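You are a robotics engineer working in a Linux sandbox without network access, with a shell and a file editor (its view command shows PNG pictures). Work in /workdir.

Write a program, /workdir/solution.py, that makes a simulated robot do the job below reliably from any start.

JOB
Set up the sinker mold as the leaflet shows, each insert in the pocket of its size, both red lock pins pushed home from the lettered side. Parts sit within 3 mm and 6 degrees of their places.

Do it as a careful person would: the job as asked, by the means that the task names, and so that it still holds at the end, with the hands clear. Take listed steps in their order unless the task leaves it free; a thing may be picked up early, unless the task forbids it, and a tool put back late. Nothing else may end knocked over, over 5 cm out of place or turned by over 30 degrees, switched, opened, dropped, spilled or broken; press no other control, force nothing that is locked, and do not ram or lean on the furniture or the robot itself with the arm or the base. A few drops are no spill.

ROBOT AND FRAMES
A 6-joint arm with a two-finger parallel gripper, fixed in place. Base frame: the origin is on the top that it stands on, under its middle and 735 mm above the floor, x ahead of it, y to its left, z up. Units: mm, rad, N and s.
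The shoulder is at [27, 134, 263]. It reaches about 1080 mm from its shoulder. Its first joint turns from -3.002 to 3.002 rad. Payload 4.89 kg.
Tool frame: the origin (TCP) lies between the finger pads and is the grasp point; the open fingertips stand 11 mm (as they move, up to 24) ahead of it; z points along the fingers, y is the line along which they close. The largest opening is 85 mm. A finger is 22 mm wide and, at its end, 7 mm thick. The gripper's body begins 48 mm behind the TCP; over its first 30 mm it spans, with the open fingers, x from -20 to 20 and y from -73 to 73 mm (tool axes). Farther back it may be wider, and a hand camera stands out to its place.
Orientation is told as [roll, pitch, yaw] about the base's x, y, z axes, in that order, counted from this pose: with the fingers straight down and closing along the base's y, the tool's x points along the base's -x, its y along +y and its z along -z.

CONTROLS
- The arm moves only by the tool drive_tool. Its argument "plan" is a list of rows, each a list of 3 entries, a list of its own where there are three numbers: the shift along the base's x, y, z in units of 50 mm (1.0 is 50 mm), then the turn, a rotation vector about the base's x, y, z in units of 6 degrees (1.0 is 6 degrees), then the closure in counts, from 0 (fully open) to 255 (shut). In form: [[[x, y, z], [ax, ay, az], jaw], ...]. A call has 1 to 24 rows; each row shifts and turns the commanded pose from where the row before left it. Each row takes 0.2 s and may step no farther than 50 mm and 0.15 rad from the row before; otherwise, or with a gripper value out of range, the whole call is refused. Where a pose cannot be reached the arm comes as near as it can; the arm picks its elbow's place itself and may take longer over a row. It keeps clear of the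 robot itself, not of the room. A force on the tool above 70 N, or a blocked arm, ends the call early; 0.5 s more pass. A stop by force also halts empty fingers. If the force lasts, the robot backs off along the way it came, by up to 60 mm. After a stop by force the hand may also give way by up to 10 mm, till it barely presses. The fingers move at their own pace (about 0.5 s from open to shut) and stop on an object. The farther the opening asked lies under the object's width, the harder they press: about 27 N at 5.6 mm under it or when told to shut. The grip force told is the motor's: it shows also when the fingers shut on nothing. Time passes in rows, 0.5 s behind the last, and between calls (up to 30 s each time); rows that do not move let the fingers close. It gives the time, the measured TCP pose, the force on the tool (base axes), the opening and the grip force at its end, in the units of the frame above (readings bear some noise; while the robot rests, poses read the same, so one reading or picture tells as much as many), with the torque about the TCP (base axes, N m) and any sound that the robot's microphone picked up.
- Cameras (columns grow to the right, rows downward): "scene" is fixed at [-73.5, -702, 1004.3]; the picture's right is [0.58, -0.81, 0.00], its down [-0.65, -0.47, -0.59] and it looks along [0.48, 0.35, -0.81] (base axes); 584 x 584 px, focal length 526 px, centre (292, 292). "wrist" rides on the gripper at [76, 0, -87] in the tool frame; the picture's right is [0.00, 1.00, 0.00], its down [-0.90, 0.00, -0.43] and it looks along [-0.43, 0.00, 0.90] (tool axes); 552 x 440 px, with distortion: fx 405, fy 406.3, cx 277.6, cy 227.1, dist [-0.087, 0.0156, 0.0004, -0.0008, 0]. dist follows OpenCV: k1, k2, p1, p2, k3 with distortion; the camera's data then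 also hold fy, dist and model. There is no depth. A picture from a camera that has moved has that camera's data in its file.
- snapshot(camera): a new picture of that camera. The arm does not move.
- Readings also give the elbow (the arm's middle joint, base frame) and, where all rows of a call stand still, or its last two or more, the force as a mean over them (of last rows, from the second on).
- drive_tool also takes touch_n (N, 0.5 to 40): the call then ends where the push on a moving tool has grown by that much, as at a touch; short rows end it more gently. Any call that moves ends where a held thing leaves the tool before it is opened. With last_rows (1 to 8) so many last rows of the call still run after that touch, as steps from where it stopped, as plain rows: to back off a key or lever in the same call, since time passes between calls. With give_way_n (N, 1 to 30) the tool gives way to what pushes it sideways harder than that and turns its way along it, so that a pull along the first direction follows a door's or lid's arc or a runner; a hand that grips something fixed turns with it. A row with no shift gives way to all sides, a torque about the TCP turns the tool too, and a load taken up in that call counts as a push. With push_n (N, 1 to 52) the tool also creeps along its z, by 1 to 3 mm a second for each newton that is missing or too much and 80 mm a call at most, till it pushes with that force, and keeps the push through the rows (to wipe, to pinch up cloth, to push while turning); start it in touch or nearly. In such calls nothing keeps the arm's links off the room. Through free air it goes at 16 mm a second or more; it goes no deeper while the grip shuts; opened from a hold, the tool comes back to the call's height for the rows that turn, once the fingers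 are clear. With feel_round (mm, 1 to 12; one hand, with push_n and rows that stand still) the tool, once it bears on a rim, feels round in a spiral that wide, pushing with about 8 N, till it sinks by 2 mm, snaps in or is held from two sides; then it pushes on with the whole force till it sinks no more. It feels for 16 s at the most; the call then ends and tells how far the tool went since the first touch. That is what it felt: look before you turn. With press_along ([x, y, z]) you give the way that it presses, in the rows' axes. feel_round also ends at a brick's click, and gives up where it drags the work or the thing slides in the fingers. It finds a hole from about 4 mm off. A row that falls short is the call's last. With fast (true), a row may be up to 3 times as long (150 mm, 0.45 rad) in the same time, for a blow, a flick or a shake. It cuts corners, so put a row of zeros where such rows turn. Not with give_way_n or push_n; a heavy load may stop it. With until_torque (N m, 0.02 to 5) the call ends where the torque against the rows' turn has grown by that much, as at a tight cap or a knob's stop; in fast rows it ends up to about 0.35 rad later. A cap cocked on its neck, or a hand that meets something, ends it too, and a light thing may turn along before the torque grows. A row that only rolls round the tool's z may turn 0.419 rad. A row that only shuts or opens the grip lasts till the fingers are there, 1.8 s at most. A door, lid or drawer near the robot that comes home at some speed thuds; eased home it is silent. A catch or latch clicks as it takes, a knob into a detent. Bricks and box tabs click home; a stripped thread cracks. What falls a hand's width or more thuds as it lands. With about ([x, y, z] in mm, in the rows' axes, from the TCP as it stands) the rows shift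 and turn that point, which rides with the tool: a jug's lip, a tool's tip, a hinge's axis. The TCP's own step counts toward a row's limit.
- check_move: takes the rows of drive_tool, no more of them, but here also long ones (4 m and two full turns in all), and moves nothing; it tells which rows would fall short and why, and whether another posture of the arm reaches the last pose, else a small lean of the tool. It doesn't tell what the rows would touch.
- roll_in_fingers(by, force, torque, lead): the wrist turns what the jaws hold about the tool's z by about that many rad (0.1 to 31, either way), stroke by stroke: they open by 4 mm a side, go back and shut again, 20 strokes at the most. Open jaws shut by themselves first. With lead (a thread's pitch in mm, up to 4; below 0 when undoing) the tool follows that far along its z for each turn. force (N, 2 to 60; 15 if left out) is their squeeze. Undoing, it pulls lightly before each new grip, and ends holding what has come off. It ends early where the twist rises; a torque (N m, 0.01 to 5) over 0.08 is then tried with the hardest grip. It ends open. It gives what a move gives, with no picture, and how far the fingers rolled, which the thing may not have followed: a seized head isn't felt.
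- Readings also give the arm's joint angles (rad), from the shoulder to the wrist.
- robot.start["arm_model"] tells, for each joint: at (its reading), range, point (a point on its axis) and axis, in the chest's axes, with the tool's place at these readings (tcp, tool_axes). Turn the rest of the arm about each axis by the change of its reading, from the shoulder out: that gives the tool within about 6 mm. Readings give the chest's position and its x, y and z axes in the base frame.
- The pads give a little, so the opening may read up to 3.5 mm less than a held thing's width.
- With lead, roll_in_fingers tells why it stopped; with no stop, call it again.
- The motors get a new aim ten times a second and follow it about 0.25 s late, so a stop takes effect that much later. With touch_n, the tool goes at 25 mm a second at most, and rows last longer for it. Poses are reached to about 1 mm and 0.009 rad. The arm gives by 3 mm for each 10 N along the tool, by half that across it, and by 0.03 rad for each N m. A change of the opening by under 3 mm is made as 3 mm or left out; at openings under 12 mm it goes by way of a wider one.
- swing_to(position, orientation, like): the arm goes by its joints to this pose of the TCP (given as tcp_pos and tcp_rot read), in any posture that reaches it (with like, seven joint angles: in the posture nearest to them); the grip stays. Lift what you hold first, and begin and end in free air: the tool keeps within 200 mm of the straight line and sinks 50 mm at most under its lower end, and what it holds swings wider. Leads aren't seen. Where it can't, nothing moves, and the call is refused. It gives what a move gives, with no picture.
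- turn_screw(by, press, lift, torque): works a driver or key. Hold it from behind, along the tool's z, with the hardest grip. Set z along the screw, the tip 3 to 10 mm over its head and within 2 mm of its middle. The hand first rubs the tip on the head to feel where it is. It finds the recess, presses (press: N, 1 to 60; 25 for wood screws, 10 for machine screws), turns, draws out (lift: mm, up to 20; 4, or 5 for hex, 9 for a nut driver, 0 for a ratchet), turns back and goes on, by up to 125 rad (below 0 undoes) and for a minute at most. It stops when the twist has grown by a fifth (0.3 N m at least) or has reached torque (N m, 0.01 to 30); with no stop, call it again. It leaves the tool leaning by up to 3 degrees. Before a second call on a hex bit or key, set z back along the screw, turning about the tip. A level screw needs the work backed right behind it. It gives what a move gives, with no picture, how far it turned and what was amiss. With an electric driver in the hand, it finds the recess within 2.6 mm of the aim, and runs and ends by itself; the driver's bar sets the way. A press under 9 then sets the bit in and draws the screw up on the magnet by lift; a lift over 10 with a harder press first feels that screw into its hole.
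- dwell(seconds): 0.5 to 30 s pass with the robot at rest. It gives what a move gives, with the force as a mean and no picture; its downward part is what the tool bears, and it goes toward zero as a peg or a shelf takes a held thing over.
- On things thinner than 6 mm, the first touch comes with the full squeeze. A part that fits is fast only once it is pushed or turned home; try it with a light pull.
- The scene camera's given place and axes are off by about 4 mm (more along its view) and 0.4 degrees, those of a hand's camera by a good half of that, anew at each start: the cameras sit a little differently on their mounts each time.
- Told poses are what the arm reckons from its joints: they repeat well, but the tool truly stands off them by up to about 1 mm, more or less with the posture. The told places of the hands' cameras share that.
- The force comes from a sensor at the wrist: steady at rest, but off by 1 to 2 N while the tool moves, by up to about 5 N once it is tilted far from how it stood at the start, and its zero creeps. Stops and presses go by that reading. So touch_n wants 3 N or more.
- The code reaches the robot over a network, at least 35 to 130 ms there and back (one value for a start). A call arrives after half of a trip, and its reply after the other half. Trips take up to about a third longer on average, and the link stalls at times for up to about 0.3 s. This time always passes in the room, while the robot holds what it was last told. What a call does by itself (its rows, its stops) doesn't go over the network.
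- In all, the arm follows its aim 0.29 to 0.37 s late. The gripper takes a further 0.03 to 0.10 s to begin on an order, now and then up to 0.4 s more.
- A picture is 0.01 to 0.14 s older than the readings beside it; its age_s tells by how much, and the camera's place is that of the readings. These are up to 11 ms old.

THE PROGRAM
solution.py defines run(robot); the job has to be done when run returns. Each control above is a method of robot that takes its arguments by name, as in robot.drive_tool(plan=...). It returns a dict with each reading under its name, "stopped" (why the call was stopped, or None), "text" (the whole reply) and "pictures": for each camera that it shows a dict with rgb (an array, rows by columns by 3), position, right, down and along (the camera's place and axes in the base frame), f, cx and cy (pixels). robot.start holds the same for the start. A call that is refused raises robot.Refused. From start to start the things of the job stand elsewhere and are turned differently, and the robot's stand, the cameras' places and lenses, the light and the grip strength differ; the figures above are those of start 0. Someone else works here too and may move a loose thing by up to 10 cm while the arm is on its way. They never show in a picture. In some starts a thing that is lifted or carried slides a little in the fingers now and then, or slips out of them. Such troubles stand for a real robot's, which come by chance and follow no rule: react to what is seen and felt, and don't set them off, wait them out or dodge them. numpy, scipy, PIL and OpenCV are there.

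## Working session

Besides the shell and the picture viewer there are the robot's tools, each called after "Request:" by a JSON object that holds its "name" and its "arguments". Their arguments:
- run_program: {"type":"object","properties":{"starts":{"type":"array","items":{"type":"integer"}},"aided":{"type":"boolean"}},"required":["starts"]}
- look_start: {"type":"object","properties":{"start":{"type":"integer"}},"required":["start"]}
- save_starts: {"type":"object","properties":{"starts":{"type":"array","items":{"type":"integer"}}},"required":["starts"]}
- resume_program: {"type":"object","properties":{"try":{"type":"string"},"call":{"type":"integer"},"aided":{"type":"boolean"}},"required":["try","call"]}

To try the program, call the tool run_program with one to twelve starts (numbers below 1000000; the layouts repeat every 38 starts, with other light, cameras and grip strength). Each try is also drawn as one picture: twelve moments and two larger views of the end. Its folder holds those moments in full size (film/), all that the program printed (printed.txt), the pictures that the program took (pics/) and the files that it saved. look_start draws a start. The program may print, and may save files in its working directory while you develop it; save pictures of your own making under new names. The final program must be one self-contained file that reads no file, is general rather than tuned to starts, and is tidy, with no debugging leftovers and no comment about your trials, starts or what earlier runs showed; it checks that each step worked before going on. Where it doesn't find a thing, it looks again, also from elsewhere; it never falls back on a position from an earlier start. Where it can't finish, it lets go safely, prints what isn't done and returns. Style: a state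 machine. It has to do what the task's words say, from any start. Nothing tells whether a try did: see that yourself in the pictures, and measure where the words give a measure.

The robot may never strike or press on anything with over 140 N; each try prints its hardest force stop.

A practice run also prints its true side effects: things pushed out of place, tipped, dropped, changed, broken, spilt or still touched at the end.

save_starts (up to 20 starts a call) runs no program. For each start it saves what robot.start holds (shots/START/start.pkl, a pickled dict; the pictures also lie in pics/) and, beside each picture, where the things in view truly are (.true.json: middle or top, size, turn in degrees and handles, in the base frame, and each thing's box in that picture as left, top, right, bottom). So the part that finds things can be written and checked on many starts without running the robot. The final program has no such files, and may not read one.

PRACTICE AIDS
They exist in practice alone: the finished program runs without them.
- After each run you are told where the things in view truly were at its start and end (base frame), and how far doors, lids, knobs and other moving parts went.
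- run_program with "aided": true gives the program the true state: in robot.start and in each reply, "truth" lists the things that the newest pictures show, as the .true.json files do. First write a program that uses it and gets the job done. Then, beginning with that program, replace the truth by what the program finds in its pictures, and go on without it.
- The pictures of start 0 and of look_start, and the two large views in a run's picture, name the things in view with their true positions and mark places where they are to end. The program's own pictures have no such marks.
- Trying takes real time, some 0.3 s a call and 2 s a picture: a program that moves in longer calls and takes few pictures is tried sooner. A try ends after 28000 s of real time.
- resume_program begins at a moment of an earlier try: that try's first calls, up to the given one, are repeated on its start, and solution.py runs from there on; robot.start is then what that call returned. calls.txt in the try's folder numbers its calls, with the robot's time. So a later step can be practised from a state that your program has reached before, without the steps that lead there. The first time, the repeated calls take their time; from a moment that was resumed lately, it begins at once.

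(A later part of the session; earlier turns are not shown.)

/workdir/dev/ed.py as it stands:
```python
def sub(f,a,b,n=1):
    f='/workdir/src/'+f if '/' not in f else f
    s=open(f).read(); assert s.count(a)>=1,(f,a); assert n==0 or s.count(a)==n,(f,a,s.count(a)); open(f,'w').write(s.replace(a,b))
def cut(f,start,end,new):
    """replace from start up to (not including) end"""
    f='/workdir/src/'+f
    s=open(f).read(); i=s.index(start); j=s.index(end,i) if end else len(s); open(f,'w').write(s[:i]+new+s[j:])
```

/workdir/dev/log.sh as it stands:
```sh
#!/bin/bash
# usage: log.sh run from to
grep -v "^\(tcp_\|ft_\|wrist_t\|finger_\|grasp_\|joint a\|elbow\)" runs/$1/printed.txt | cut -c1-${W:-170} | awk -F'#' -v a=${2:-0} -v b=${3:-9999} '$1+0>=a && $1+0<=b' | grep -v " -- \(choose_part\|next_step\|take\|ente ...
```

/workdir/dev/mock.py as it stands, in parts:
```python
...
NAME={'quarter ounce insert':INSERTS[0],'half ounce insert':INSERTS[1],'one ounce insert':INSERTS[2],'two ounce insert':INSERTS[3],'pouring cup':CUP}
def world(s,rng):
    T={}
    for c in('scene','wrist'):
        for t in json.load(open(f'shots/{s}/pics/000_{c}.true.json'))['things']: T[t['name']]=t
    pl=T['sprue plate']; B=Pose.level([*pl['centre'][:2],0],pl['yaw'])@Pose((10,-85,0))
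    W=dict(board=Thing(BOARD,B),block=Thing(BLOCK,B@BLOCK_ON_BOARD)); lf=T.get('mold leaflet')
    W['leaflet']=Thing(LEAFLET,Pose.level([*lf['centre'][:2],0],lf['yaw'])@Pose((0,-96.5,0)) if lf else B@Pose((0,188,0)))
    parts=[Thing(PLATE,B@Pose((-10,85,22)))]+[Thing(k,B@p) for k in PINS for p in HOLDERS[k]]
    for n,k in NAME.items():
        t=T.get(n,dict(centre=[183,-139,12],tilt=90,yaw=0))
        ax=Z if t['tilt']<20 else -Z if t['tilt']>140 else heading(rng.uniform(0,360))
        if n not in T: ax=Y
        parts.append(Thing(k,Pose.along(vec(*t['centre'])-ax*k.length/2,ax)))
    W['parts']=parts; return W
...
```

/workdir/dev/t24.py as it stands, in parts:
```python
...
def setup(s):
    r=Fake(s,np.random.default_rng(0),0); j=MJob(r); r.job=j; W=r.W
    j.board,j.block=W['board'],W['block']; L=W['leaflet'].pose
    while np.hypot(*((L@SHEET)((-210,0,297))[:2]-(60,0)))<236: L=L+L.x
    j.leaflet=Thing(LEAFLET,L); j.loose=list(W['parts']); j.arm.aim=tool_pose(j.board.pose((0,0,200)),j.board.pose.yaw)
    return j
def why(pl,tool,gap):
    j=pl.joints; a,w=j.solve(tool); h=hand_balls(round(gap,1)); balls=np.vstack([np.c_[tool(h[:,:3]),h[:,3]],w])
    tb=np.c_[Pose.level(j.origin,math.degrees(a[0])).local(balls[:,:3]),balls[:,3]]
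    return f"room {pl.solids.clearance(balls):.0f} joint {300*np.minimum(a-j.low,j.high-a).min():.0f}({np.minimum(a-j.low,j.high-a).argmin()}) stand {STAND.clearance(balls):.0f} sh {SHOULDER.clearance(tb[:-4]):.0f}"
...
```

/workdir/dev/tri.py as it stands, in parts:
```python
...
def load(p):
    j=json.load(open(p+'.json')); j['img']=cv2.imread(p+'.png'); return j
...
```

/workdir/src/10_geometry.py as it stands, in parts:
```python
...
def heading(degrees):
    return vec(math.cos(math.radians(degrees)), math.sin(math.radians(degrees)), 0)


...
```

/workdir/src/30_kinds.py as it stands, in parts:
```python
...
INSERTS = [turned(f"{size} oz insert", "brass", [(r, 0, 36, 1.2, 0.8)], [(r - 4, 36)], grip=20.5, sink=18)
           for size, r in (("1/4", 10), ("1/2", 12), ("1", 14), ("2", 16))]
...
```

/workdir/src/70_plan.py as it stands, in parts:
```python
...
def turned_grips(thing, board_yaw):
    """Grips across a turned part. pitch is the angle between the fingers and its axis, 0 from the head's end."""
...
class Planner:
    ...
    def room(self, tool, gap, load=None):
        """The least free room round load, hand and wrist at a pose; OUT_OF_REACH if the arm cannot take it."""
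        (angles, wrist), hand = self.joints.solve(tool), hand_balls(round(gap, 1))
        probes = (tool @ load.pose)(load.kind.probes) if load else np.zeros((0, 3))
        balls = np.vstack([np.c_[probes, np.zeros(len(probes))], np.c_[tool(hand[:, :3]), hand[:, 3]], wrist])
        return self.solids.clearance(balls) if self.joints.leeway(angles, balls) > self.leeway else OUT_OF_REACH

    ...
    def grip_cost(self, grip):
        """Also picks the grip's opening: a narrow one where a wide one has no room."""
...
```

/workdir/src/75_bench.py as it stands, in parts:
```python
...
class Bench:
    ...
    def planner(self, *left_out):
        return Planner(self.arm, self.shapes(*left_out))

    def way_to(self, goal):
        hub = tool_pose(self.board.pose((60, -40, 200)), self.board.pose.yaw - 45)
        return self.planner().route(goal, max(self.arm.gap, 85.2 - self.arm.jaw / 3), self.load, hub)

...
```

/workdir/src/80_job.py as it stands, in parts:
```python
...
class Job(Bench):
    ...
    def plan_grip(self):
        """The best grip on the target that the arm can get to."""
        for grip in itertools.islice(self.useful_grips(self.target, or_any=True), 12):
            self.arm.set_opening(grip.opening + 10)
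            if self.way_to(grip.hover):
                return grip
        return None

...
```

Request:
{"name": "run_program", "arguments": {"starts": [18,23,4,33], "aided": true}}

```text
start 18: the program crashed; ended at 803 s after 313 calls; force stops 0; side effects: mold board is still touched; picture: runs/018_start18/film.png
truly, at the start (base frame, mm): quarter ounce insert middle [205.0, -431.0, 30.0], turned 104.0 degrees; one ounce insert middle [112.0, -477.0, 18.0], turned 178.0 degrees; two ounce insert middle [423.0, -485.0, 16.0], turned 1.0 degrees; sprue plate middle [335.0, -227.0, 28.0], turned 0.0 degrees; lock pin middle [145.0, -235.0, 27.0], turned 0.0 degrees; lock pin middle [545.0, -235.0, 27.0], turned 0.0 degrees; core pin middle [525.0, -386.0, 45.0], turned 0.0 degrees; core pin middle [579.0, -387.0, 45.0], turned 0.0 degrees; core pin middle [525.0, -326.0, 45.0], turned 0.0 degrees; core pin middle [580.0, -326.0, 45.0], turned 0.0 degrees; pouring cup middle [69.0, -287.0, 27.0], turned 15.0 degrees; mold leaflet middle [374.0, -17.0, 133.0], turned 1.0 degrees
truly, at the end (base frame, mm): quarter ounce insert middle [285.0, -347.0, 42.0], turned -45.0 degrees; half ounce insert middle [183.0, -140.0, 12.0], turned 2.0 degrees; one ounce insert middle [112.0, -477.0, 18.0], turned 178.0 degrees; two ounce insert middle [423.0, -485.0, 16.0], turned 1.0 degrees; sprue plate middle [335.0, -227.0, 28.0], turned 0.0 degrees; lock pin middle [145.0, -235.0, 27.0], turned 0.0 degrees; lock pin middle [545.0, -235.0, 27.0], turned 0.0 degrees; core pin middle [526.0, -386.0, 45.0], turned 0.0 degrees; core pin middle [579.0, -388.0, 45.0], turned 0.0 degrees; core pin middle [526.0, -326.0, 45.0], turned 0.0 degrees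; core pin middle [581.0, -326.0, 45.0], turned 0.0 degrees; pouring cup middle [69.0, -287.0, 27.0], turned 15.0 degrees; mold parts board middle [345.0, -312.0, 21.0], turned 0.0 degrees; mold block middle [345.0, -347.0, 50.0], turned 0.0 degrees; mold leaflet middle [504.0, -15.0, 133.0], turned 0.0 degrees
235.8   27.4] tilt 90 yaw 170.7 0.71 T[ 0.8 -0.8  0.4] t0
669#263 -- choose_part
669#263 target 1/2 oz insert
669#263 -- inspect
682#268   recognise 1/2 oz insert [ 183.7 -141.1   12. ] tilt 90 yaw 2.0 0.78 T[ 0.7 -1.1 -0. ] t90 (0.74 119)
682#268 -- approach
682#268 grip [ 199.11 -140.56   27.41] [-0.71 -0.03 -0.71] [-0.71 -0.02  0.71] 44.00 [  0.   -18.    21.79]
687#270   recognise 1/2 oz insert [ 183.9 -141.1   12. ] tilt 90 yaw 2.0 0.78 T[ 0.9 -1.1 -0. ] t90 (0.76 116)
687#270 -- take
692#271 missed 44.40 [ 0.14 -0.16  0.91]
704#276   stock 1/2 oz insert [ 183.1 -140.    12. ] tilt 90 yaw 2.4 0.95 T[0.1 0.  0. ] t90
704#276   stock lock pin [ 145.6 -235.9   27.4] tilt 90 yaw -170.7 0.68 T[ 0.6 -0.9  0.4] t0
704#276 -- choose_part
704#276 target 1/2 oz insert
704#276 -- inspect
717#281   recognise 1/2 oz insert [ 183.5 -141.2   12. ] tilt 90 yaw 2.0 0.78 T[ 0.5 -1.2 -0. ] t90 (0.76 119)
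717#281 -- approach
717#281 grip [ 198.86 -140.61   27.4 ] [-0.71 -0.03 -0.71] [-0.71 -0.02  0.71] 44.00 [  0.   -18.    21.79]
722#283   recognise 1/2 oz insert [ 183.7 -141.1   12. ] tilt 90 yaw 2.0 0.74 T[ 0.7 -1.1 -0. ] t90 (0.67 116)
722#283 -- take
729#285 missed 44.40 [-0.12 -0.4   0.61]
741#290   stock 1/2 oz insert [ 183.5 -140.1   12. ] tilt 90 yaw 2.4 0.93 T[ 0.5 -0.1  0. ] t90
741#290   stock lock pin [ 145.8 -235.8   27.4] tilt 90 yaw 147.9 0.72 T[ 0.8 -0.8  0.4] t0
741#290 -- choose_part
741#290 target 1/2 oz insert
741#290 -- inspect
754#295   recognise 1/2 oz insert [ 183.8 -141.1   12. ] tilt 90 yaw 2.0 0.78 T[ 0.8 -1.1 -0. ] t90 (0.77 119)
754#295 -- approach
754#295 grip [ 199.21 -140.55   27.41] [-0.71 -0.03 -0.71] [-0.71 -0.02  0.71] 44.00 [  0.   -18.    21.79]
760#297   recognise 1/2 oz insert [ 184.  -141.1   12. ] tilt 90 yaw 2.3 0.79 T[ 1.  -1.1 -0. ] t90 (0.81 116)
760#297 -- take
766#299 missed 44.40 [ 0.67 -0.02  0.61]
778#304   stock 1/2 oz insert [ 183.3 -140.1   12. ] tilt 90 yaw 2.2 0.97 T[ 0.3 -0.1  0. ] t90
778#304   stock lock pin [ 145.7 -236.    27.4] tilt 90 yaw 152.4 0.69 T[ 0.7 -1.   0.4] t0
778#304 -- choose_part
778#304 target 1/2 oz insert
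778#304 -- inspect
791#309   recognise 1/2 oz insert [ 183.7 -141.1   12. ] tilt 90 yaw 1.9 0.80 T[ 0.7 -1.1 -0. ] t90 (0.78 119)
791#309 -- approach
791#309 grip [ 199.06 -140.6    27.41] [-0.71 -0.03 -0.71] [-0.71 -0.02  0.71] 44.00 [  0.   -18.    21.79]
796#311   recognise 1/2 oz insert [ 183.8 -141.1   12. ] tilt 90 yaw 2.0 0.79 T[ 0.8 -1.1 -0. ] t90 (0.77 116)
796#311 -- take
too long

start 23: the program ran to its end; ended at 530 s after 262 calls; force stops 0; side effects: none; picture: runs/018_start23/film.png
truly, at the start (base frame, mm): quarter ounce insert middle [448.0, -366.0, 18.0], turned 10.0 degrees; half ounce insert middle [571.0, -75.0, 30.0], turned 143.0 degrees; one ounce insert middle [365.0, -41.0, 19.0], turned -10.0 degrees; two ounce insert middle [177.0, -316.0, 18.0], turned 56.0 degrees; sprue plate middle [485.0, -127.0, 28.0], turned 0.0 degrees; lock pin middle [295.0, -135.0, 27.0], turned 0.0 degrees; lock pin middle [695.0, -135.0, 27.0], turned 0.0 degrees; core pin middle [675.0, -286.0, 45.0], turned 0.0 degrees; core pin middle [729.0, -287.0, 45.0], turned 0.0 degrees; core pin middle [675.0, -226.0, 45.0], turned 0.0 degrees; core pin middle [730.0, -226.0, 45.0], turned 0.0 degrees; pouring cup middle [398.0, -317.0, 27.0], turned -98.0 degrees; mold leaflet middle [495.0, 73.0, 133.0], turned 0.0 degrees; mold block middle [495.0, -247.0, 50.0], turned 0.0 degrees; mold parts board middle [495.0, -212.0, 21.0], turned 0.0 degrees
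truly, at the end (base frame, mm): half ounce insert middle [475.0, -247.0, 42.0], turned 82.0 degrees; one ounce insert middle [515.0, -248.0, 42.0], turned 18.0 degrees; two ounce insert middle [556.0, -248.0, 42.0], turned -76.0 degrees; sprue plate middle [495.0, -247.0, 66.0], turned 0.0 degrees; lock pin middle [401.0, -258.0, 75.0], turned 0.0 degrees; lock pin middle [589.0, -258.0, 75.0], turned 4.0 degrees; core pin middle [475.0, -246.0, 65.0], turned -15.0 degrees; core pin middle [556.0, -247.0, 65.0], turned 164.0 degrees; core pin middle [435.0, -247.0, 65.0], turned 44.0 degrees; core pin middle [515.0, -246.0, 65.0], turned -15.0 degrees; pouring cup middle [496.0, -247.0, 77.0], turned -158.0 degrees; mold leaflet middle [495.0, 73.0, 133.0], turned 0.0 degrees
456#225 seated? core pin 3 0.98 68 [-0.06 -0.06 -0.91] 0.32
456#225 -- next_step
456#225 -- choose_part
456#225 target core pin
456#225 -- approach
456#225 grip [ 729.36 -287.08   78.66] [ 0.  0. -1.] [-0.97 -0.26 -0.  ] 29.80 [ 0.    0.   63.18]
459#227   recognise core pin [ 729.4 -287.4   44.5] tilt 0 yaw 3.8 0.94 T[ 0.4 -0.4 -0.5] t2 (0.94 68)
459#227 -- take
465#230 held 14.00 [ 0.13 -0.32  0.14] [0.84 0.63 0.11]
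465#230 -- align
473#233   load 0.78 0.78 [-0.6   0.    0.01] [-0.   -0.69  0.  ] T[0.9 0.1 0.4] t1
473#233 mold sprue plate 0.81 171 [0.2  0.22 0.11] -0.02
473#233 mold sprue plate 0.82 170 [0.22 0.28 0.12] -0.06
473#233 -- enter
484#237 push False 39.70 39.50 [-0.08  0.26  1.13]
484#237 entered core pin 4 -0.20 [ 0.87 -0.02 -0.34]
484#237 -- release
486#239 -- check_seat
486#240 seated? core pin 4 0.99 68 [ 0.09 -0.45 -1.07] 0.42
486#240 -- next_step
486#240 -- choose_part
486#240 target pouring cup
486#240 -- approach
486#240 grip [ 398.  -316.3   48.9] [-0. -0. -1.] [ 0.5   0.87 -0.  ] 38.20 [-0.    0.   36.92]
490#242   recognise pouring cup [ 398.3 -317.2   27. ] tilt 0 yaw -0.7 0.87 T[ 0.3 -0.2 -0. ] t0 (0.87 143)
490#242 -- take
495#245 held 22.80 [ 0.01 -0.32  0.1 ] [0.58 0.69 0.48]
495#245 -- align
499#247   load 0.87 0.87 [-0.01 -0.01  0.4 ] [-0.02 -0.01  0.  ] T[0.6 0.  0.2] t0
499#247 mold sprue plate 0.93 174 [ 0.09 -0.06  0.13] 0.03
499#247 mold sprue plate 0.93 173 [ 0.09 -0.06  0.15] 0.02
499#247 -- enter
508#251 push False 14.60 13.50 [-0.03 -0.03  0.81]
508#251 entered pouring cup -1.10 [-0.16  0.25 -0.91]
508#251 -- release
511#253 -- check_seat
511#254 seated? pouring cup 0.84 128 [ 0.04 -0.42 -0.42] 0.14
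511#254 -- next_step
511#254 -- check_mold
522#259 mold sprue plate 0.82 716 [-0.54 -0.25  0.05] 0.04
522#259 mold sprue plate 0.82 716 [-0.55 -0.24  0.05] 0.04
522#259 seated? sprue plate 0.83 715 [ 0.1   0.04 -0.07] 0.45
522#259 seated? lock pin 1 0.69 206 [0.3  0.23 0.8 ] 2.37
522#259 seated? lock pin 2 0.75 216 [0.39 0.26 0.37] 3.78
522#259 seated? core pin 1 0.93 136 [-0.29 -0.01 -0.16] 0.49
522#259 seated? core pin 2 0.85 136 [ 0.13  0.16 -0.64] 0.66
522#259 seated? core pin 3 0.81 131 [-0.42  0.33 -0.72] 0.51
522#259 seated? core pin 4 0.89 136 [ 0.41  0.04 -0.92] 0.67
522#259 seated? pouring cup 0.59 278 [ 0.4  -0.19 -0.34] 2.83
522#259 -- measure_leaflet
529#261   leaflet leaflet [494.2 -22.6 131.9] tilt 0 yaw 0.0 1.00 T[ -0.8 -95.6  -1.1] t0 (0.96 230)
529#261 -- park
The mold is set up.
530#262 end; cpu 48.09

start 4: the program ran to its end; ended at 504 s after 267 calls; force stops 0; side effects: none; picture: runs/018_start4/film.png
truly, at the start (base frame, mm): quarter ounce insert middle [532.0, -288.0, 30.0], turned -15.0 degrees; half ounce insert middle [396.0, -153.0, 12.0], turned 177.0 degrees; one ounce insert middle [365.0, -406.0, 30.0], turned 99.0 degrees; two ounce insert middle [233.0, -427.0, 30.0], turned -119.0 degrees; sprue plate middle [435.0, -227.0, 28.0], turned 0.0 degrees; lock pin middle [245.0, -235.0, 27.0], turned 0.0 degrees; lock pin middle [645.0, -235.0, 27.0], turned 0.0 degrees; core pin middle [625.0, -386.0, 45.0], turned 0.0 degrees; core pin middle [679.0, -387.0, 45.0], turned 0.0 degrees; core pin middle [625.0, -326.0, 45.0], turned 0.0 degrees; core pin middle [680.0, -326.0, 45.0], turned 0.0 degrees; pouring cup middle [218.0, -173.0, 27.0], turned -25.0 degrees; mold leaflet middle [485.0, -36.0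, 133.0], turned 0.0 degrees
truly, at the end (base frame, mm): sprue plate middle [444.0, -347.0, 66.0], turned 0.0 degrees; lock pin middle [351.0, -358.0, 75.0], turned 0.0 degrees; lock pin middle [538.0, -358.0, 75.0], turned 0.0 degrees; core pin middle [424.0, -347.0, 65.0], turned -16.0 degrees; core pin middle [504.0, -346.0, 65.0], turned 164.0 degrees; core pin middle [384.0, -347.0, 65.0], turned 75.0 degrees; core pin middle [464.0, -346.0, 65.0], turned -26.0 degrees; pouring cup middle [444.0, -346.0, 77.0], turned -70.0 degrees; mold leaflet middle [484.0, -34.0, 133.0], turned -1.0 degrees

409#218 -- enter
420#222 push False 40.90 39.50 [-0.29 -0.29  0.84]
420#222 entered core pin 4 -1.40 [-0.43 -0.24 -1.64]
420#222 -- release
422#224 -- check_seat
422#225 seated? core pin 4 0.99 68 [-0.03  0.37  0.02] 0.19
422#225 -- next_step
422#225 -- choose_part
422#225 target pouring cup
422#225 -- approach
422#225 grip [ 228.87 -172.04   46.21] [-0.5   0.   -0.87] [ 0.87  0.   -0.5 ] 38.20 [ 8.53  0.   35.74]
426#227   recognise pouring cup [ 217.  -172.5   26. ] tilt 0 yaw 8.1 0.81 T[-1.   0.5 -1. ] t0 (0.81 161)
426#227 -- take
432#230 held 22.80 [-0.37  0.44  0.14] [-0.08 -1.32  3.69]
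432#230 -- align
432#230 -- set_down
439#233 set down [-0.43 -0.33 -0.29]
441#235 -- choose_part
441#235 target pouring cup
441#235 -- approach
441#235 grip [ 318.91 -421.37   48.43] [-0. -0. -1.] [ 1.  0. -0.] 38.20 [-0.   -0.   36.92]
445#237   recognise pouring cup [ 318.9 -421.8   26.5] tilt 0 yaw 139.9 0.85 T[-0.1  0.2 -0.5] t0 (0.85 141)
445#237 -- take
450#240 held 22.00 [-0.42  0.44 -0.04] [-0.07  0.23  0.57]
450#240 -- align
453#242   load 0.84 0.84 [ 0.66 -0.05  0.12] [-0.   -0.14 -0.  ] T[-0.9  0.7 -0.5] t0
453#242 mold sprue plate 0.93 180 [-0.45 -0.15  0.  ] 0.01
453#242 mold sprue plate 0.93 179 [-0.46 -0.14 -0.02] 0.01
453#242 -- enter
462#246 push False 14.50 13.50 [0.44 0.14 0.9 ]
462#246 entered pouring cup -1.00 [ 0.22 -0.11 -1.07]
462#246 -- release
465#248 -- check_seat
465#249 seated? pouring cup 0.83 128 [ 0.01  0.68 -0.53] 0.23
465#249 -- next_step
465#249 -- check_mold
475#254 mold sprue plate 0.86 723 [-0.12  0.21 -0.1 ] -0.06
475#254 mold sprue plate 0.87 723 [-0.13  0.23 -0.1 ] -0.05
475#254 seated? sprue plate 0.88 720 [ 0.16  0.06 -0.1 ] 0.46
475#254 seated? lock pin 1 0.66 215 [0.1  0.22 0.85] 2.23
475#254 seated? lock pin 2 0.76 220 [0.28 0.17 0.36] 3.50
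475#254 seated? core pin 1 0.99 136 [ 0.12 -0.12  0.09] 0.38
475#254 seated? core pin 2 0.91 137 [-0.04 -0.31 -0.05] 0.37
475#254 seated? core pin 3 0.84 136 [-0.23  0.12 -0.18] 0.25
475#254 seated? core pin 4 0.98 137 [-0.02  0.2  -0.22] 0.35
475#254 seated? pouring cup 0.76 278 [0.14 0.18 0.32] 0.90
475#254 -- measure_leaflet
483#256   leaflet leaflet [ 503.8 -128.9  132.1] tilt 0 yaw -0.9 1.00 T[ -1.2 -94.9  -0.9] t0 (0.98 230)
483#256 -- slide_leaflet
494#261 leaflet load [-0.2  0.7 -2.9] 2.90
498#264 -- measure_leaflet
503#266   leaflet leaflet [ 481.7 -129.6  132.1] tilt 0 yaw -1.3 1.00 T[ -2.3 -95.6  -0.9] t0 (0.98 219)
503#266 -- park
The mold is set up.
504#267 end; cpu 44.83

start 33: the program ran to its end; ended at 495 s after 273 calls; force stops 0; side effects: none; picture: runs/018_start33/film.png
truly, at the start (base frame, mm): quarter ounce insert middle [368.0, -199.0, 30.0], turned -144.0 degrees; half ounce insert middle [336.0, -103.0, 30.0], turned 160.0 degrees; one ounce insert middle [397.0, -149.0, 30.0], turned 16.0 degrees; two ounce insert middle [277.0, -190.0, 18.0], turned 1.0 degrees; sprue plate middle [397.0, 147.0, 28.0], turned 45.0 degrees; lock pin middle [268.0, 7.0, 27.0], turned 45.0 degrees; lock pin middle [551.0, 290.0, 27.0], turned 45.0 degrees; core pin middle [644.0, 169.0, 45.0], turned 45.0 degrees; core pin middle [683.0, 206.0, 45.0], turned 45.0 degrees; core pin middle [602.0, 212.0, 45.0], turned 45.0 degrees; core pin middle [641.0, 251.0, 45.0], turned 45.0 degrees; pouring cup middle [298.0, -45.0, 27.0], turned 25.0 degrees; mold leaflet middle [291.0, 301.0, 133.0], turned 42.0 degrees; orange cloth middle [762.0, 447.0, 22.0], its own corners [[775.0, 354.0, 13.0], [783.0, 434.0, 1.0], [867.0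, 459.0, 20.0], [653.0, 467.0, 1.0]], 25% lying open
truly, at the end (base frame, mm): sprue plate middle [488.0, 69.0, 66.0], turned 45.0 degrees; lock pin middle [430.0, -5.0, 75.0], turned 45.0 degrees; lock pin middle [563.0, 128.0, 75.0], turned 45.0 degrees; core pin middle [474.0, 55.0, 65.0], turned 30.0 degrees; core pin middle [530.0, 112.0, 65.0], turned -151.0 degrees; core pin middle [446.0, 27.0, 65.0], turned 121.0 degrees; core pin middle [502.0, 83.0, 65.0], turned 16.0 degrees; pouring cup middle [488.0, 69.0, 77.0], turned 39.0 degrees; mold leaflet middle [292.0, 301.0, 133.0], turned 42.0 degrees
 0.44 0.  ] [-0.95  0.01 33.35]
410#228 push False 40.30 39.50 [0.35 0.21 0.31]
410#228 entered core pin 4 -0.80 [ 0.3  -0.15 -0.82]
410#228 -- release
412#230 -- check_seat
412#231 seated? core pin 4 0.99 68 [-0.02  0.43  0.07] 0.35
412#231 -- next_step
412#231 -- choose_part
412#231 target pouring cup
412#231 -- approach
412#231 grip [308.3  -48.32  47.19] [-0.48  0.13 -0.87] [ 0.84 -0.22 -0.5 ] 38.20 [ 8.53  0.   35.74]
417#233   recognise pouring cup [298.6 -44.8  27. ] tilt 0 yaw 3.5 0.82 T[ 0.6  0.2 -0. ] t0 (0.82 161)
417#233 -- take
422#236 held 22.10 [ 0.24 -0.1  -0.57] [-0.33  0.59  0.  ]
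422#236 -- align
422#236 -- set_down
429#239 set down [-0.06 -0.02  0.3 ]
432#241 -- choose_part
432#241 target pouring cup
432#241 -- approach
432#241 grip [452.76 -72.69  48.68] [ 0. -0. -1.] [ 0.71  0.71 -0.  ] 38.20 [ 0.   -0.   36.92]
436#243   recognise pouring cup [452.1 -72.4  26.8] tilt 0 yaw -175.1 0.85 T[-0.9  0.6 -0.2] t0 (0.85 141)
436#243 -- take
441#246 held 22.30 [-0.33 -0.1  -0.18] [-0.64  0.36  0.27]
441#246 -- align
444#248   load 0.86 0.86 [0.1  0.   0.39] [ 0.03 -0.03  0.  ] T[-0.7  0.3 -0.1] t0
444#248 mold sprue plate 0.94 178 [-0.06  0.32 -0.  ] 0.07
444#248 mold sprue plate 0.95 177 [ 0.07  0.33 -0.01] 0.06
444#248 -- enter
453#252 push False 14.10 13.50 [0.04 0.16 0.26]
453#252 entered pouring cup -0.60 [ 0.07 -0.22 -0.54]
453#252 -- release
456#254 -- check_seat
456#255 seated? pouring cup 0.87 129 [-0.07  0.63  0.17] 0.05
456#255 -- next_step
456#255 -- check_mold
466#260 mold sprue plate 0.83 726 [ 0.02 -0.68 -0.1 ] -0.09
466#260 mold sprue plate 0.83 723 [ 0.02 -0.68 -0.11] -0.09
466#260 seated? sprue plate 0.83 724 [ 0.17  0.04 -0.06] 0.51
466#260 seated? lock pin 1 0.74 221 [0.25 0.42 0.66] 2.17
466#260 seated? lock pin 2 0.78 220 [0.34 0.45 0.31] 3.73
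466#260 seated? core pin 1 0.98 136 [ 0.12 -0.27  0.09] 0.86
466#260 seated? core pin 2 0.81 136 [-0.17  0.17 -0.03] 0.76
466#260 seated? core pin 3 0.88 136 [-0.33  0.07 -0.3 ] 0.55
466#260 seated? core pin 4 0.96 136 [-0.35  0.53 -0.73] 1.06
466#260 seated? pouring cup 0.67 278 [-0.34  0.39  0.09] 0.83
466#260 -- measure_leaflet
473#262   leaflet leaflet [385.  256.5 132.1] tilt 0 yaw 42.2 1.00 T[ 64.  -71.5  -0.9] t0 (0.97 232)
473#262 -- slide_leaflet
485#267 leaflet load [ 0.4 -0.1 -2.9] 2.80
489#270 -- measure_leaflet
494#272   leaflet leaflet [356.8 229.4 132.1] tilt 0 yaw 42.2 1.00 T[ 64.8 -71.6  -0.9] t0 (0.98 220)
494#272 -- park
The mold is set up.
495#273 end; cpu 37.99
```

```bash
cd /workdir; grep -v "^The mold is set up.$" dev/mock0.txt | cut -c1-150; W=200 dev/log.sh 018_start18 80 175; for s in 23 4 33; do echo == $s; grep -c "set down" runs/018_start$s/printed.txt; grep -E "missed|DROP|BLOCK|STOP|early|not arr|press_home|find_mold|search_part|make_room|SOUND" runs/018_start$s/printed.txt | cut -c1-160; done
```

```text
  layout 0: clock 368 cpu 7 set_down 2 make_room 0 back_off 0 slide 2 drops 0 leeway 25
  layout 1: clock 336 cpu 5 set_down 0 make_room 0 back_off 0 slide 2 drops 0 leeway 53
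  layout 2: clock 383 cpu 9 set_down 2 make_room 0 back_off 0 slide 2 drops 0 leeway 8
  layout 3: clock 319 cpu 6 set_down 1 make_room 0 back_off 0 slide 0 drops 0 leeway 3
  layout 4: clock 400 cpu 9 set_down 3 make_room 0 back_off 0 slide 2 drops 0 leeway 17
  layout 5: clock 372 cpu 9 set_down 3 make_room 0 back_off 0 slide 0 drops 0 leeway 4
  layout 6: clock 428 cpu 10 set_down 3 make_room 0 back_off 0 slide 2 drops 0 leeway 2
  layout 7: clock 379 cpu 8 set_down 2 make_room 0 back_off 0 slide 2 drops 0 leeway 17
  layout 8: clock 351 cpu 6 set_down 1 make_room 0 back_off 0 slide 2 drops 0 leeway 17
  layout 9: clock 350 cpu 6 set_down 1 make_room 0 back_off 0 slide 2 drops 0 leeway 17
  layout 10: clock 360 cpu 6 set_down 1 make_room 0 back_off 0 slide 2 drops 0 leeway 53
  layout 11: clock 352 cpu 6 set_down 1 make_room 0 back_off 0 slide 2 drops 0 leeway 12
  layout 12: clock 379 cpu 25 set_down 2 make_room 0 back_off 0 slide 2 drops 0 leeway 3
  layout 13: clock 375 cpu 8 set_down 2 make_room 0 back_off 0 slide 2 drops 0 leeway 17
  layout 14: clock 350 cpu 6 set_down 1 make_room 0 back_off 0 slide 2 drops 0 leeway 14
  layout 15: clock 335 cpu 5 set_down 0 make_room 0 back_off 0 slide 2 drops 0 leeway 43
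  layout 16: clock 339 cpu 5 set_down 0 make_room 0 back_off 0 slide 2 drops 0 leeway 17
  layout 17: clock 311 cpu 6 set_down 1 make_room 0 back_off 0 slide 0 drops 0 leeway 5
Not done (no headway in make_room): 1/2 oz insert, 1 oz insert, 2 oz insert, sprue plate, lock pin 1, lock pin 2, core pin 1, core pin 2, core pin 3, 
  layout 18: clock 243 cpu 2 set_down 0 make_room 8 back_off 0 slide 2 drops 0 leeway -0
  layout 19: clock 380 cpu 31 set_down 4 make_room 0 back_off 0 slide 0 drops 0 leeway 15
  layout 20: clock 312 cpu 6 set_down 1 make_room 0 back_off 0 slide 0 drops 0 leeway 11
  layout 21: clock 297 cpu 5 set_down 0 make_room 0 back_off 0 slide 0 drops 0 leeway 24
Not done (no headway in make_room): 1/2 oz insert, 1 oz insert, 2 oz insert, sprue plate, lock pin 1, lock pin 2, core pin 1, core pin 2, core pin 3, 
  layout 22: clock 159 cpu 2 set_down 0 make_room 8 back_off 0 slide 0 drops 0 leeway 3
  layout 23: clock 334 cpu 6 set_down 1 make_room 0 back_off 0 slide 0 drops 0 leeway 10
  layout 24: clock 296 cpu 5 set_down 0 make_room 0 back_off 0 slide 0 drops 0 leeway 34
Not done (no headway in make_room): 1/2 oz insert, 1 oz insert, 2 oz insert, sprue plate, lock pin 1, lock pin 2, core pin 1, core pin 2, core pin 3, 
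  layout 25: clock 172 cpu 2 set_down 0 make_room 8 back_off 0 slide 0 drops 0 leeway 3
  layout 26: clock 361 cpu 6 set_down 1 make_room 0 back_off 0 slide 2 drops 0 leeway 9
  layout 27: clock 329 cpu 6 set_down 1 make_room 0 back_off 0 slide 0 drops 0 leeway 17
  layout 28: clock 399 cpu 19 set_down 2 make_room 0 back_off 0 slide 2 drops 0 leeway 3
  layout 29: clock 416 cpu 11 set_down 3 make_room 0 back_off 0 slide 2 drops 0 leeway 10
Not done (no headway in make_room): 1/2 oz insert, 1 oz insert, 2 oz insert, sprue plate, lock pin 1, lock pin 2, core pin 1, core pin 2, core pin 3, 
  layout 30: clock 121 cpu 3 set_down 0 make_room 8 back_off 0 slide 2 drops 0 leeway 0
  layout 31: clock 326 cpu 6 set_down 1 make_room 0 back_off 0 slide 0 drops 0 leeway 43
  layout 32: clock 382 cpu 8 set_down 2 make_room 0 back_off 0 slide 2 drops 0 leeway 2
  layout 33: clock 381 cpu 10 set_down 3 make_room 0 back_off 0 slide 2 drops 0 leeway 28
  layout 34: clock 338 cpu 5 set_down 0 make_room 0 back_off 0 slide 2 drops 0 leeway 8
  layout 35: clock 360 cpu 7 set_down 1 make_room 0 back_off 0 slide 2 drops 0 leeway 25
  layout 36: clock 366 cpu 7 set_down 1 make_room 0 back_off 0 slide 2 drops 0 leeway 17
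  layout 37: clock 336 cpu 5 set_down 0 make_room 0 back_off 0 slide 2 drops 0 leeway 17
82#39 push False 21.90 21.50 [-0.18  0.18  1.46]
82#39 entered 1/4 oz insert -0.40 [-0.03 -0.04 -0.34]
82#39 -- release
85#42 seated? 1/4 oz insert 0.85 89 [ 0.06  0.   -0.42] 0.07
85#42 target 1/2 oz insert
85#42 -- inspect
91#46   recognise 1/2 oz insert [ 183.7 -141.3   12. ] tilt 90 yaw 1.9 0.81 T[ 0.7 -1.3 -0. ] t90 (0.76 119)
91#46 grip [ 199.05 -140.7    27.4 ] [-0.71 -0.03 -0.71] [-0.71 -0.02  0.71] 44.00 [  0.   -18.    21.79]
97#48   recognise 1/2 oz insert [ 183.9 -141.1   12. ] tilt 90 yaw 2.0 0.79 T[ 0.9 -1.1 -0. ] t90 (0.77 116)
103#50 missed 44.00 [ 0.34 -0.51  0.81]
115#55   stock 1/2 oz insert [ 183.3 -139.8   12. ] tilt 90 yaw 2.4 0.93 T[0.3 0.2 0. ] t90
115#55   stock lock pin [ 145.8 -235.8   27.4] tilt 90 yaw 155.3 0.70 T[ 0.8 -0.8  0.4] t0
115#55 target 1/2 oz insert
115#55 -- inspect
128#60   recognise 1/2 oz insert [ 183.6 -141.4   12. ] tilt 90 yaw 2.0 0.81 T[ 0.6 -1.4 -0. ] t90 (0.77 119)
128#60 grip [ 199.02 -140.77   27.41] [-0.71 -0.03 -0.71] [-0.71 -0.02  0.71] 44.00 [ -0.   -18.    21.79]
134#62   recognise 1/2 oz insert [ 183.8 -141.1   12. ] tilt 91 yaw 2.5 0.79 T[ 0.8 -1.1 -0. ] t90 (0.80 116)
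140#64 missed 44.40 [ 0.3  -0.34  0.51]
152#69   stock 1/2 oz insert [ 183.2 -139.9   12. ] tilt 90 yaw 2.2 0.94 T[0.2 0.1 0. ] t90
152#69   stock lock pin [ 145.6 -235.7   27.4] tilt 90 yaw 175.5 0.69 T[ 0.6 -0.7  0.4] t0
152#69 target 1/2 oz insert
152#69 -- inspect
166#74   recognise 1/2 oz insert [ 183.5 -141.1   12. ] tilt 90 yaw 2.0 0.78 T[ 0.5 -1.1 -0. ] t90 (0.77 119)
166#74 grip [ 198.91 -140.54   27.41] [-0.71 -0.03 -0.71] [-0.71 -0.02  0.71] 44.00 [  0.   -18.    21.79]
171#76   recognise 1/2 oz insert [ 183.9 -141.2   12. ] tilt 90 yaw 1.9 0.77 T[ 0.9 -1.2 -0. ] t90 (0.77 116)
== 23
3
93#48 -- search_part
318#158 STOP stopped in row 6: the held thing left the tool; the commanded pose is now the measured one
318#158 not arrived [-269.45  107.15   22.6    -0.01    0.     -0.78] clock: 317.9
318#158 DROPPED
319#159 -- search_part
== 4
3
79#41 -- search_part
160#78 STOP stopped in row 8: the held thing left the tool; the commanded pose is now the measured one
160#78 not arrived [-127.47   37.43   48.25   -0.      0.01    1.15] clock: 160.5
160#78 DROPPED
162#79 -- search_part
== 33
3
```

```bash
cd /workdir && python - <<'E'
import sys; sys.path.insert(0,'dev')
from ed import *
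sub('/workdir/dev/mock.py',"heading(rng.uniform(0,360))\n        if n not in T","heading(t['yaw']+rng.choice([90,-90]) if TRUE else rng.uniform(0,360))\n        if n not in T")
sub('/workdir/dev/mock.py',"def world(s,rng):","TRUE=os.environ.get('RANDOM_HEAD') is None\ndef world(s,rng):")
E
cat > dev/t25.py <<'E'
import sys; sys.path.insert(0,'dev')
from t24 import *
for s in (22,25,30):
    j=setup(s); j.todo=j.todo[1:]; j.loose=[t for t in j.loose if t.kind is not INSERTS[0]]
    p=[t for t in j.loose if t.kind is INSERTS[1]][0]; j.target=p
    print(s,p.middle,p.pose.z,'leaflet',j.leaflet.pose.p,j.leaflet.pose.yaw,'board',j.board.pose.p)
    g=j.plan_grip(); print(g and (g.tool.z,g.tool.x,g.load.by_ends,g.opening))
    pl=j.planner(p)
    G=sorted(turned_grips(p,0),key=lambda g:-min(pl.room(g.tool+Z*h,g.load.width+8) for h in (0,7,18,35,60)))
    for g in G[:5]: print(g.load.by_ends,g.tool.z,g.tool.x,why(pl,g.tool,g.load.width+8),'|',why(pl,g.tool+Z*60,g.load.width+8), pl.grip_cost(g), j.way_to(g.hover) is not None)
E
OMP_NUM_THREADS=1 python dev/t25.py
```

```text
22 [350. -89.  12.] [-0.03 -1.   -0.  ] leaflet [495.68 -67.38   0.  ] 1.0 board [ 495. -262.    0.]
(array([ 0.02,  0.71, -0.71]), array([0.02, 0.71, 0.71]), np.False_, 40)
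False [ 0.02  0.71 -0.71] [0.02 0.71 0.71] room 3 joint 84(2) stand 99 sh 136 | room 40 joint 89(2) stand 116 sh 116 1.5227930800562715 True
False [ 0.02  0.71 -0.71] [0.02 0.71 0.71] room 2 joint 84(2) stand 98 sh 137 | room 40 joint 89(2) stand 116 sh 116 1.5227930800562715 True
False [ 0.02  0.5  -0.87] [0.03 0.87 0.5 ] room 1 joint 46(2) stand 82 sh 94 | room 39 joint 55(2) stand 80 sh 103 None True
False [ 0.02  0.5  -0.87] [0.03 0.87 0.5 ] room 0 joint 46(2) stand 83 sh 94 | room 39 joint 55(2) stand 79 sh 103 None True
False [ 0.02  0.5  -0.87] [-0.03 -0.87 -0.5 ] room -2 joint 46(2) stand 82 sh 94 | room 39 joint 55(2) stand 80 sh 105 None True
25 [382. -98.  12.] [-0.03  1.    0.  ] leaflet [536.37 -75.44   0.  ] 2.0 board [ 495. -262.    0.]
(array([ 0.,  0., -1.]), array([ 0.03, -1.  ,  0.  ]), np.False_, 40)
False [-0.02  0.71 -0.71] [-0.02  0.71  0.71] room 3 joint 115(2) stand 118 sh 174 | room 37 joint 120(2) stand 148 sh 157 1.5738505484174536 True
False [ 0.  0. -1.] [ 0.03 -1.    0.  ] room 3 joint 18(2) stand 53 sh 57 | room 33 joint 25(2) stand 48 sh 67 2.9521662125963974 True
False [-0.02  0.71 -0.71] [ 0.02 -0.71 -0.71] room 2 joint 74(5) stand 118 sh 181 | room 35 joint 74(5) stand 148 sh 186 2.533473420601747 True
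False [-0.02  0.71 -0.71] [-0.02  0.71  0.71] room 2 joint 115(2) stand 117 sh 174 | room 36 joint 120(2) stand 148 sh 157 1.5738505484174536 True
False [ 0.  0. -1.] [ 0.03 -1.    0.  ] room 2 joint 18(2) stand 53 sh 57 | room 33 joint 25(2) stand 48 sh 66 None True
30 [ 152. -276.   18.] [0. 0. 1.] leaflet [ 514.   -132.33    0.  ] 3.0000000000000004 board [ 445. -312.    0.]
None
False [-0.5  -0.   -0.87] [-0.87 -0.    0.5 ] room 1 joint 34(2) stand 7 sh 78 | room 39 joint 40(2) stand 11 sh 85 None True
False [-0.5  -0.   -0.87] [ 0.87  0.   -0.5 ] room 1 joint 34(2) stand 7 sh 78 | room 39 joint 40(2) stand 11 sh 85 None True
False [-0.5  -0.   -0.87] [-0.87 -0.    0.5 ] room 0 joint 35(2) stand 7 sh 79 | room 39 joint 40(2) stand 11 sh 86 None True
False [-0.5  -0.   -0.87] [ 0.87  0.   -0.5 ] room 0 joint 35(2) stand 7 sh 79 | room 39 joint 40(2) stand 11 sh 86 None True
False [-0.68 -0.18 -0.71] [-0.68 -0.18  0.71] room -1 joint 37(2) stand 2 sh 82 | room 42 joint 35(2) stand 2 sh 79 None True
```

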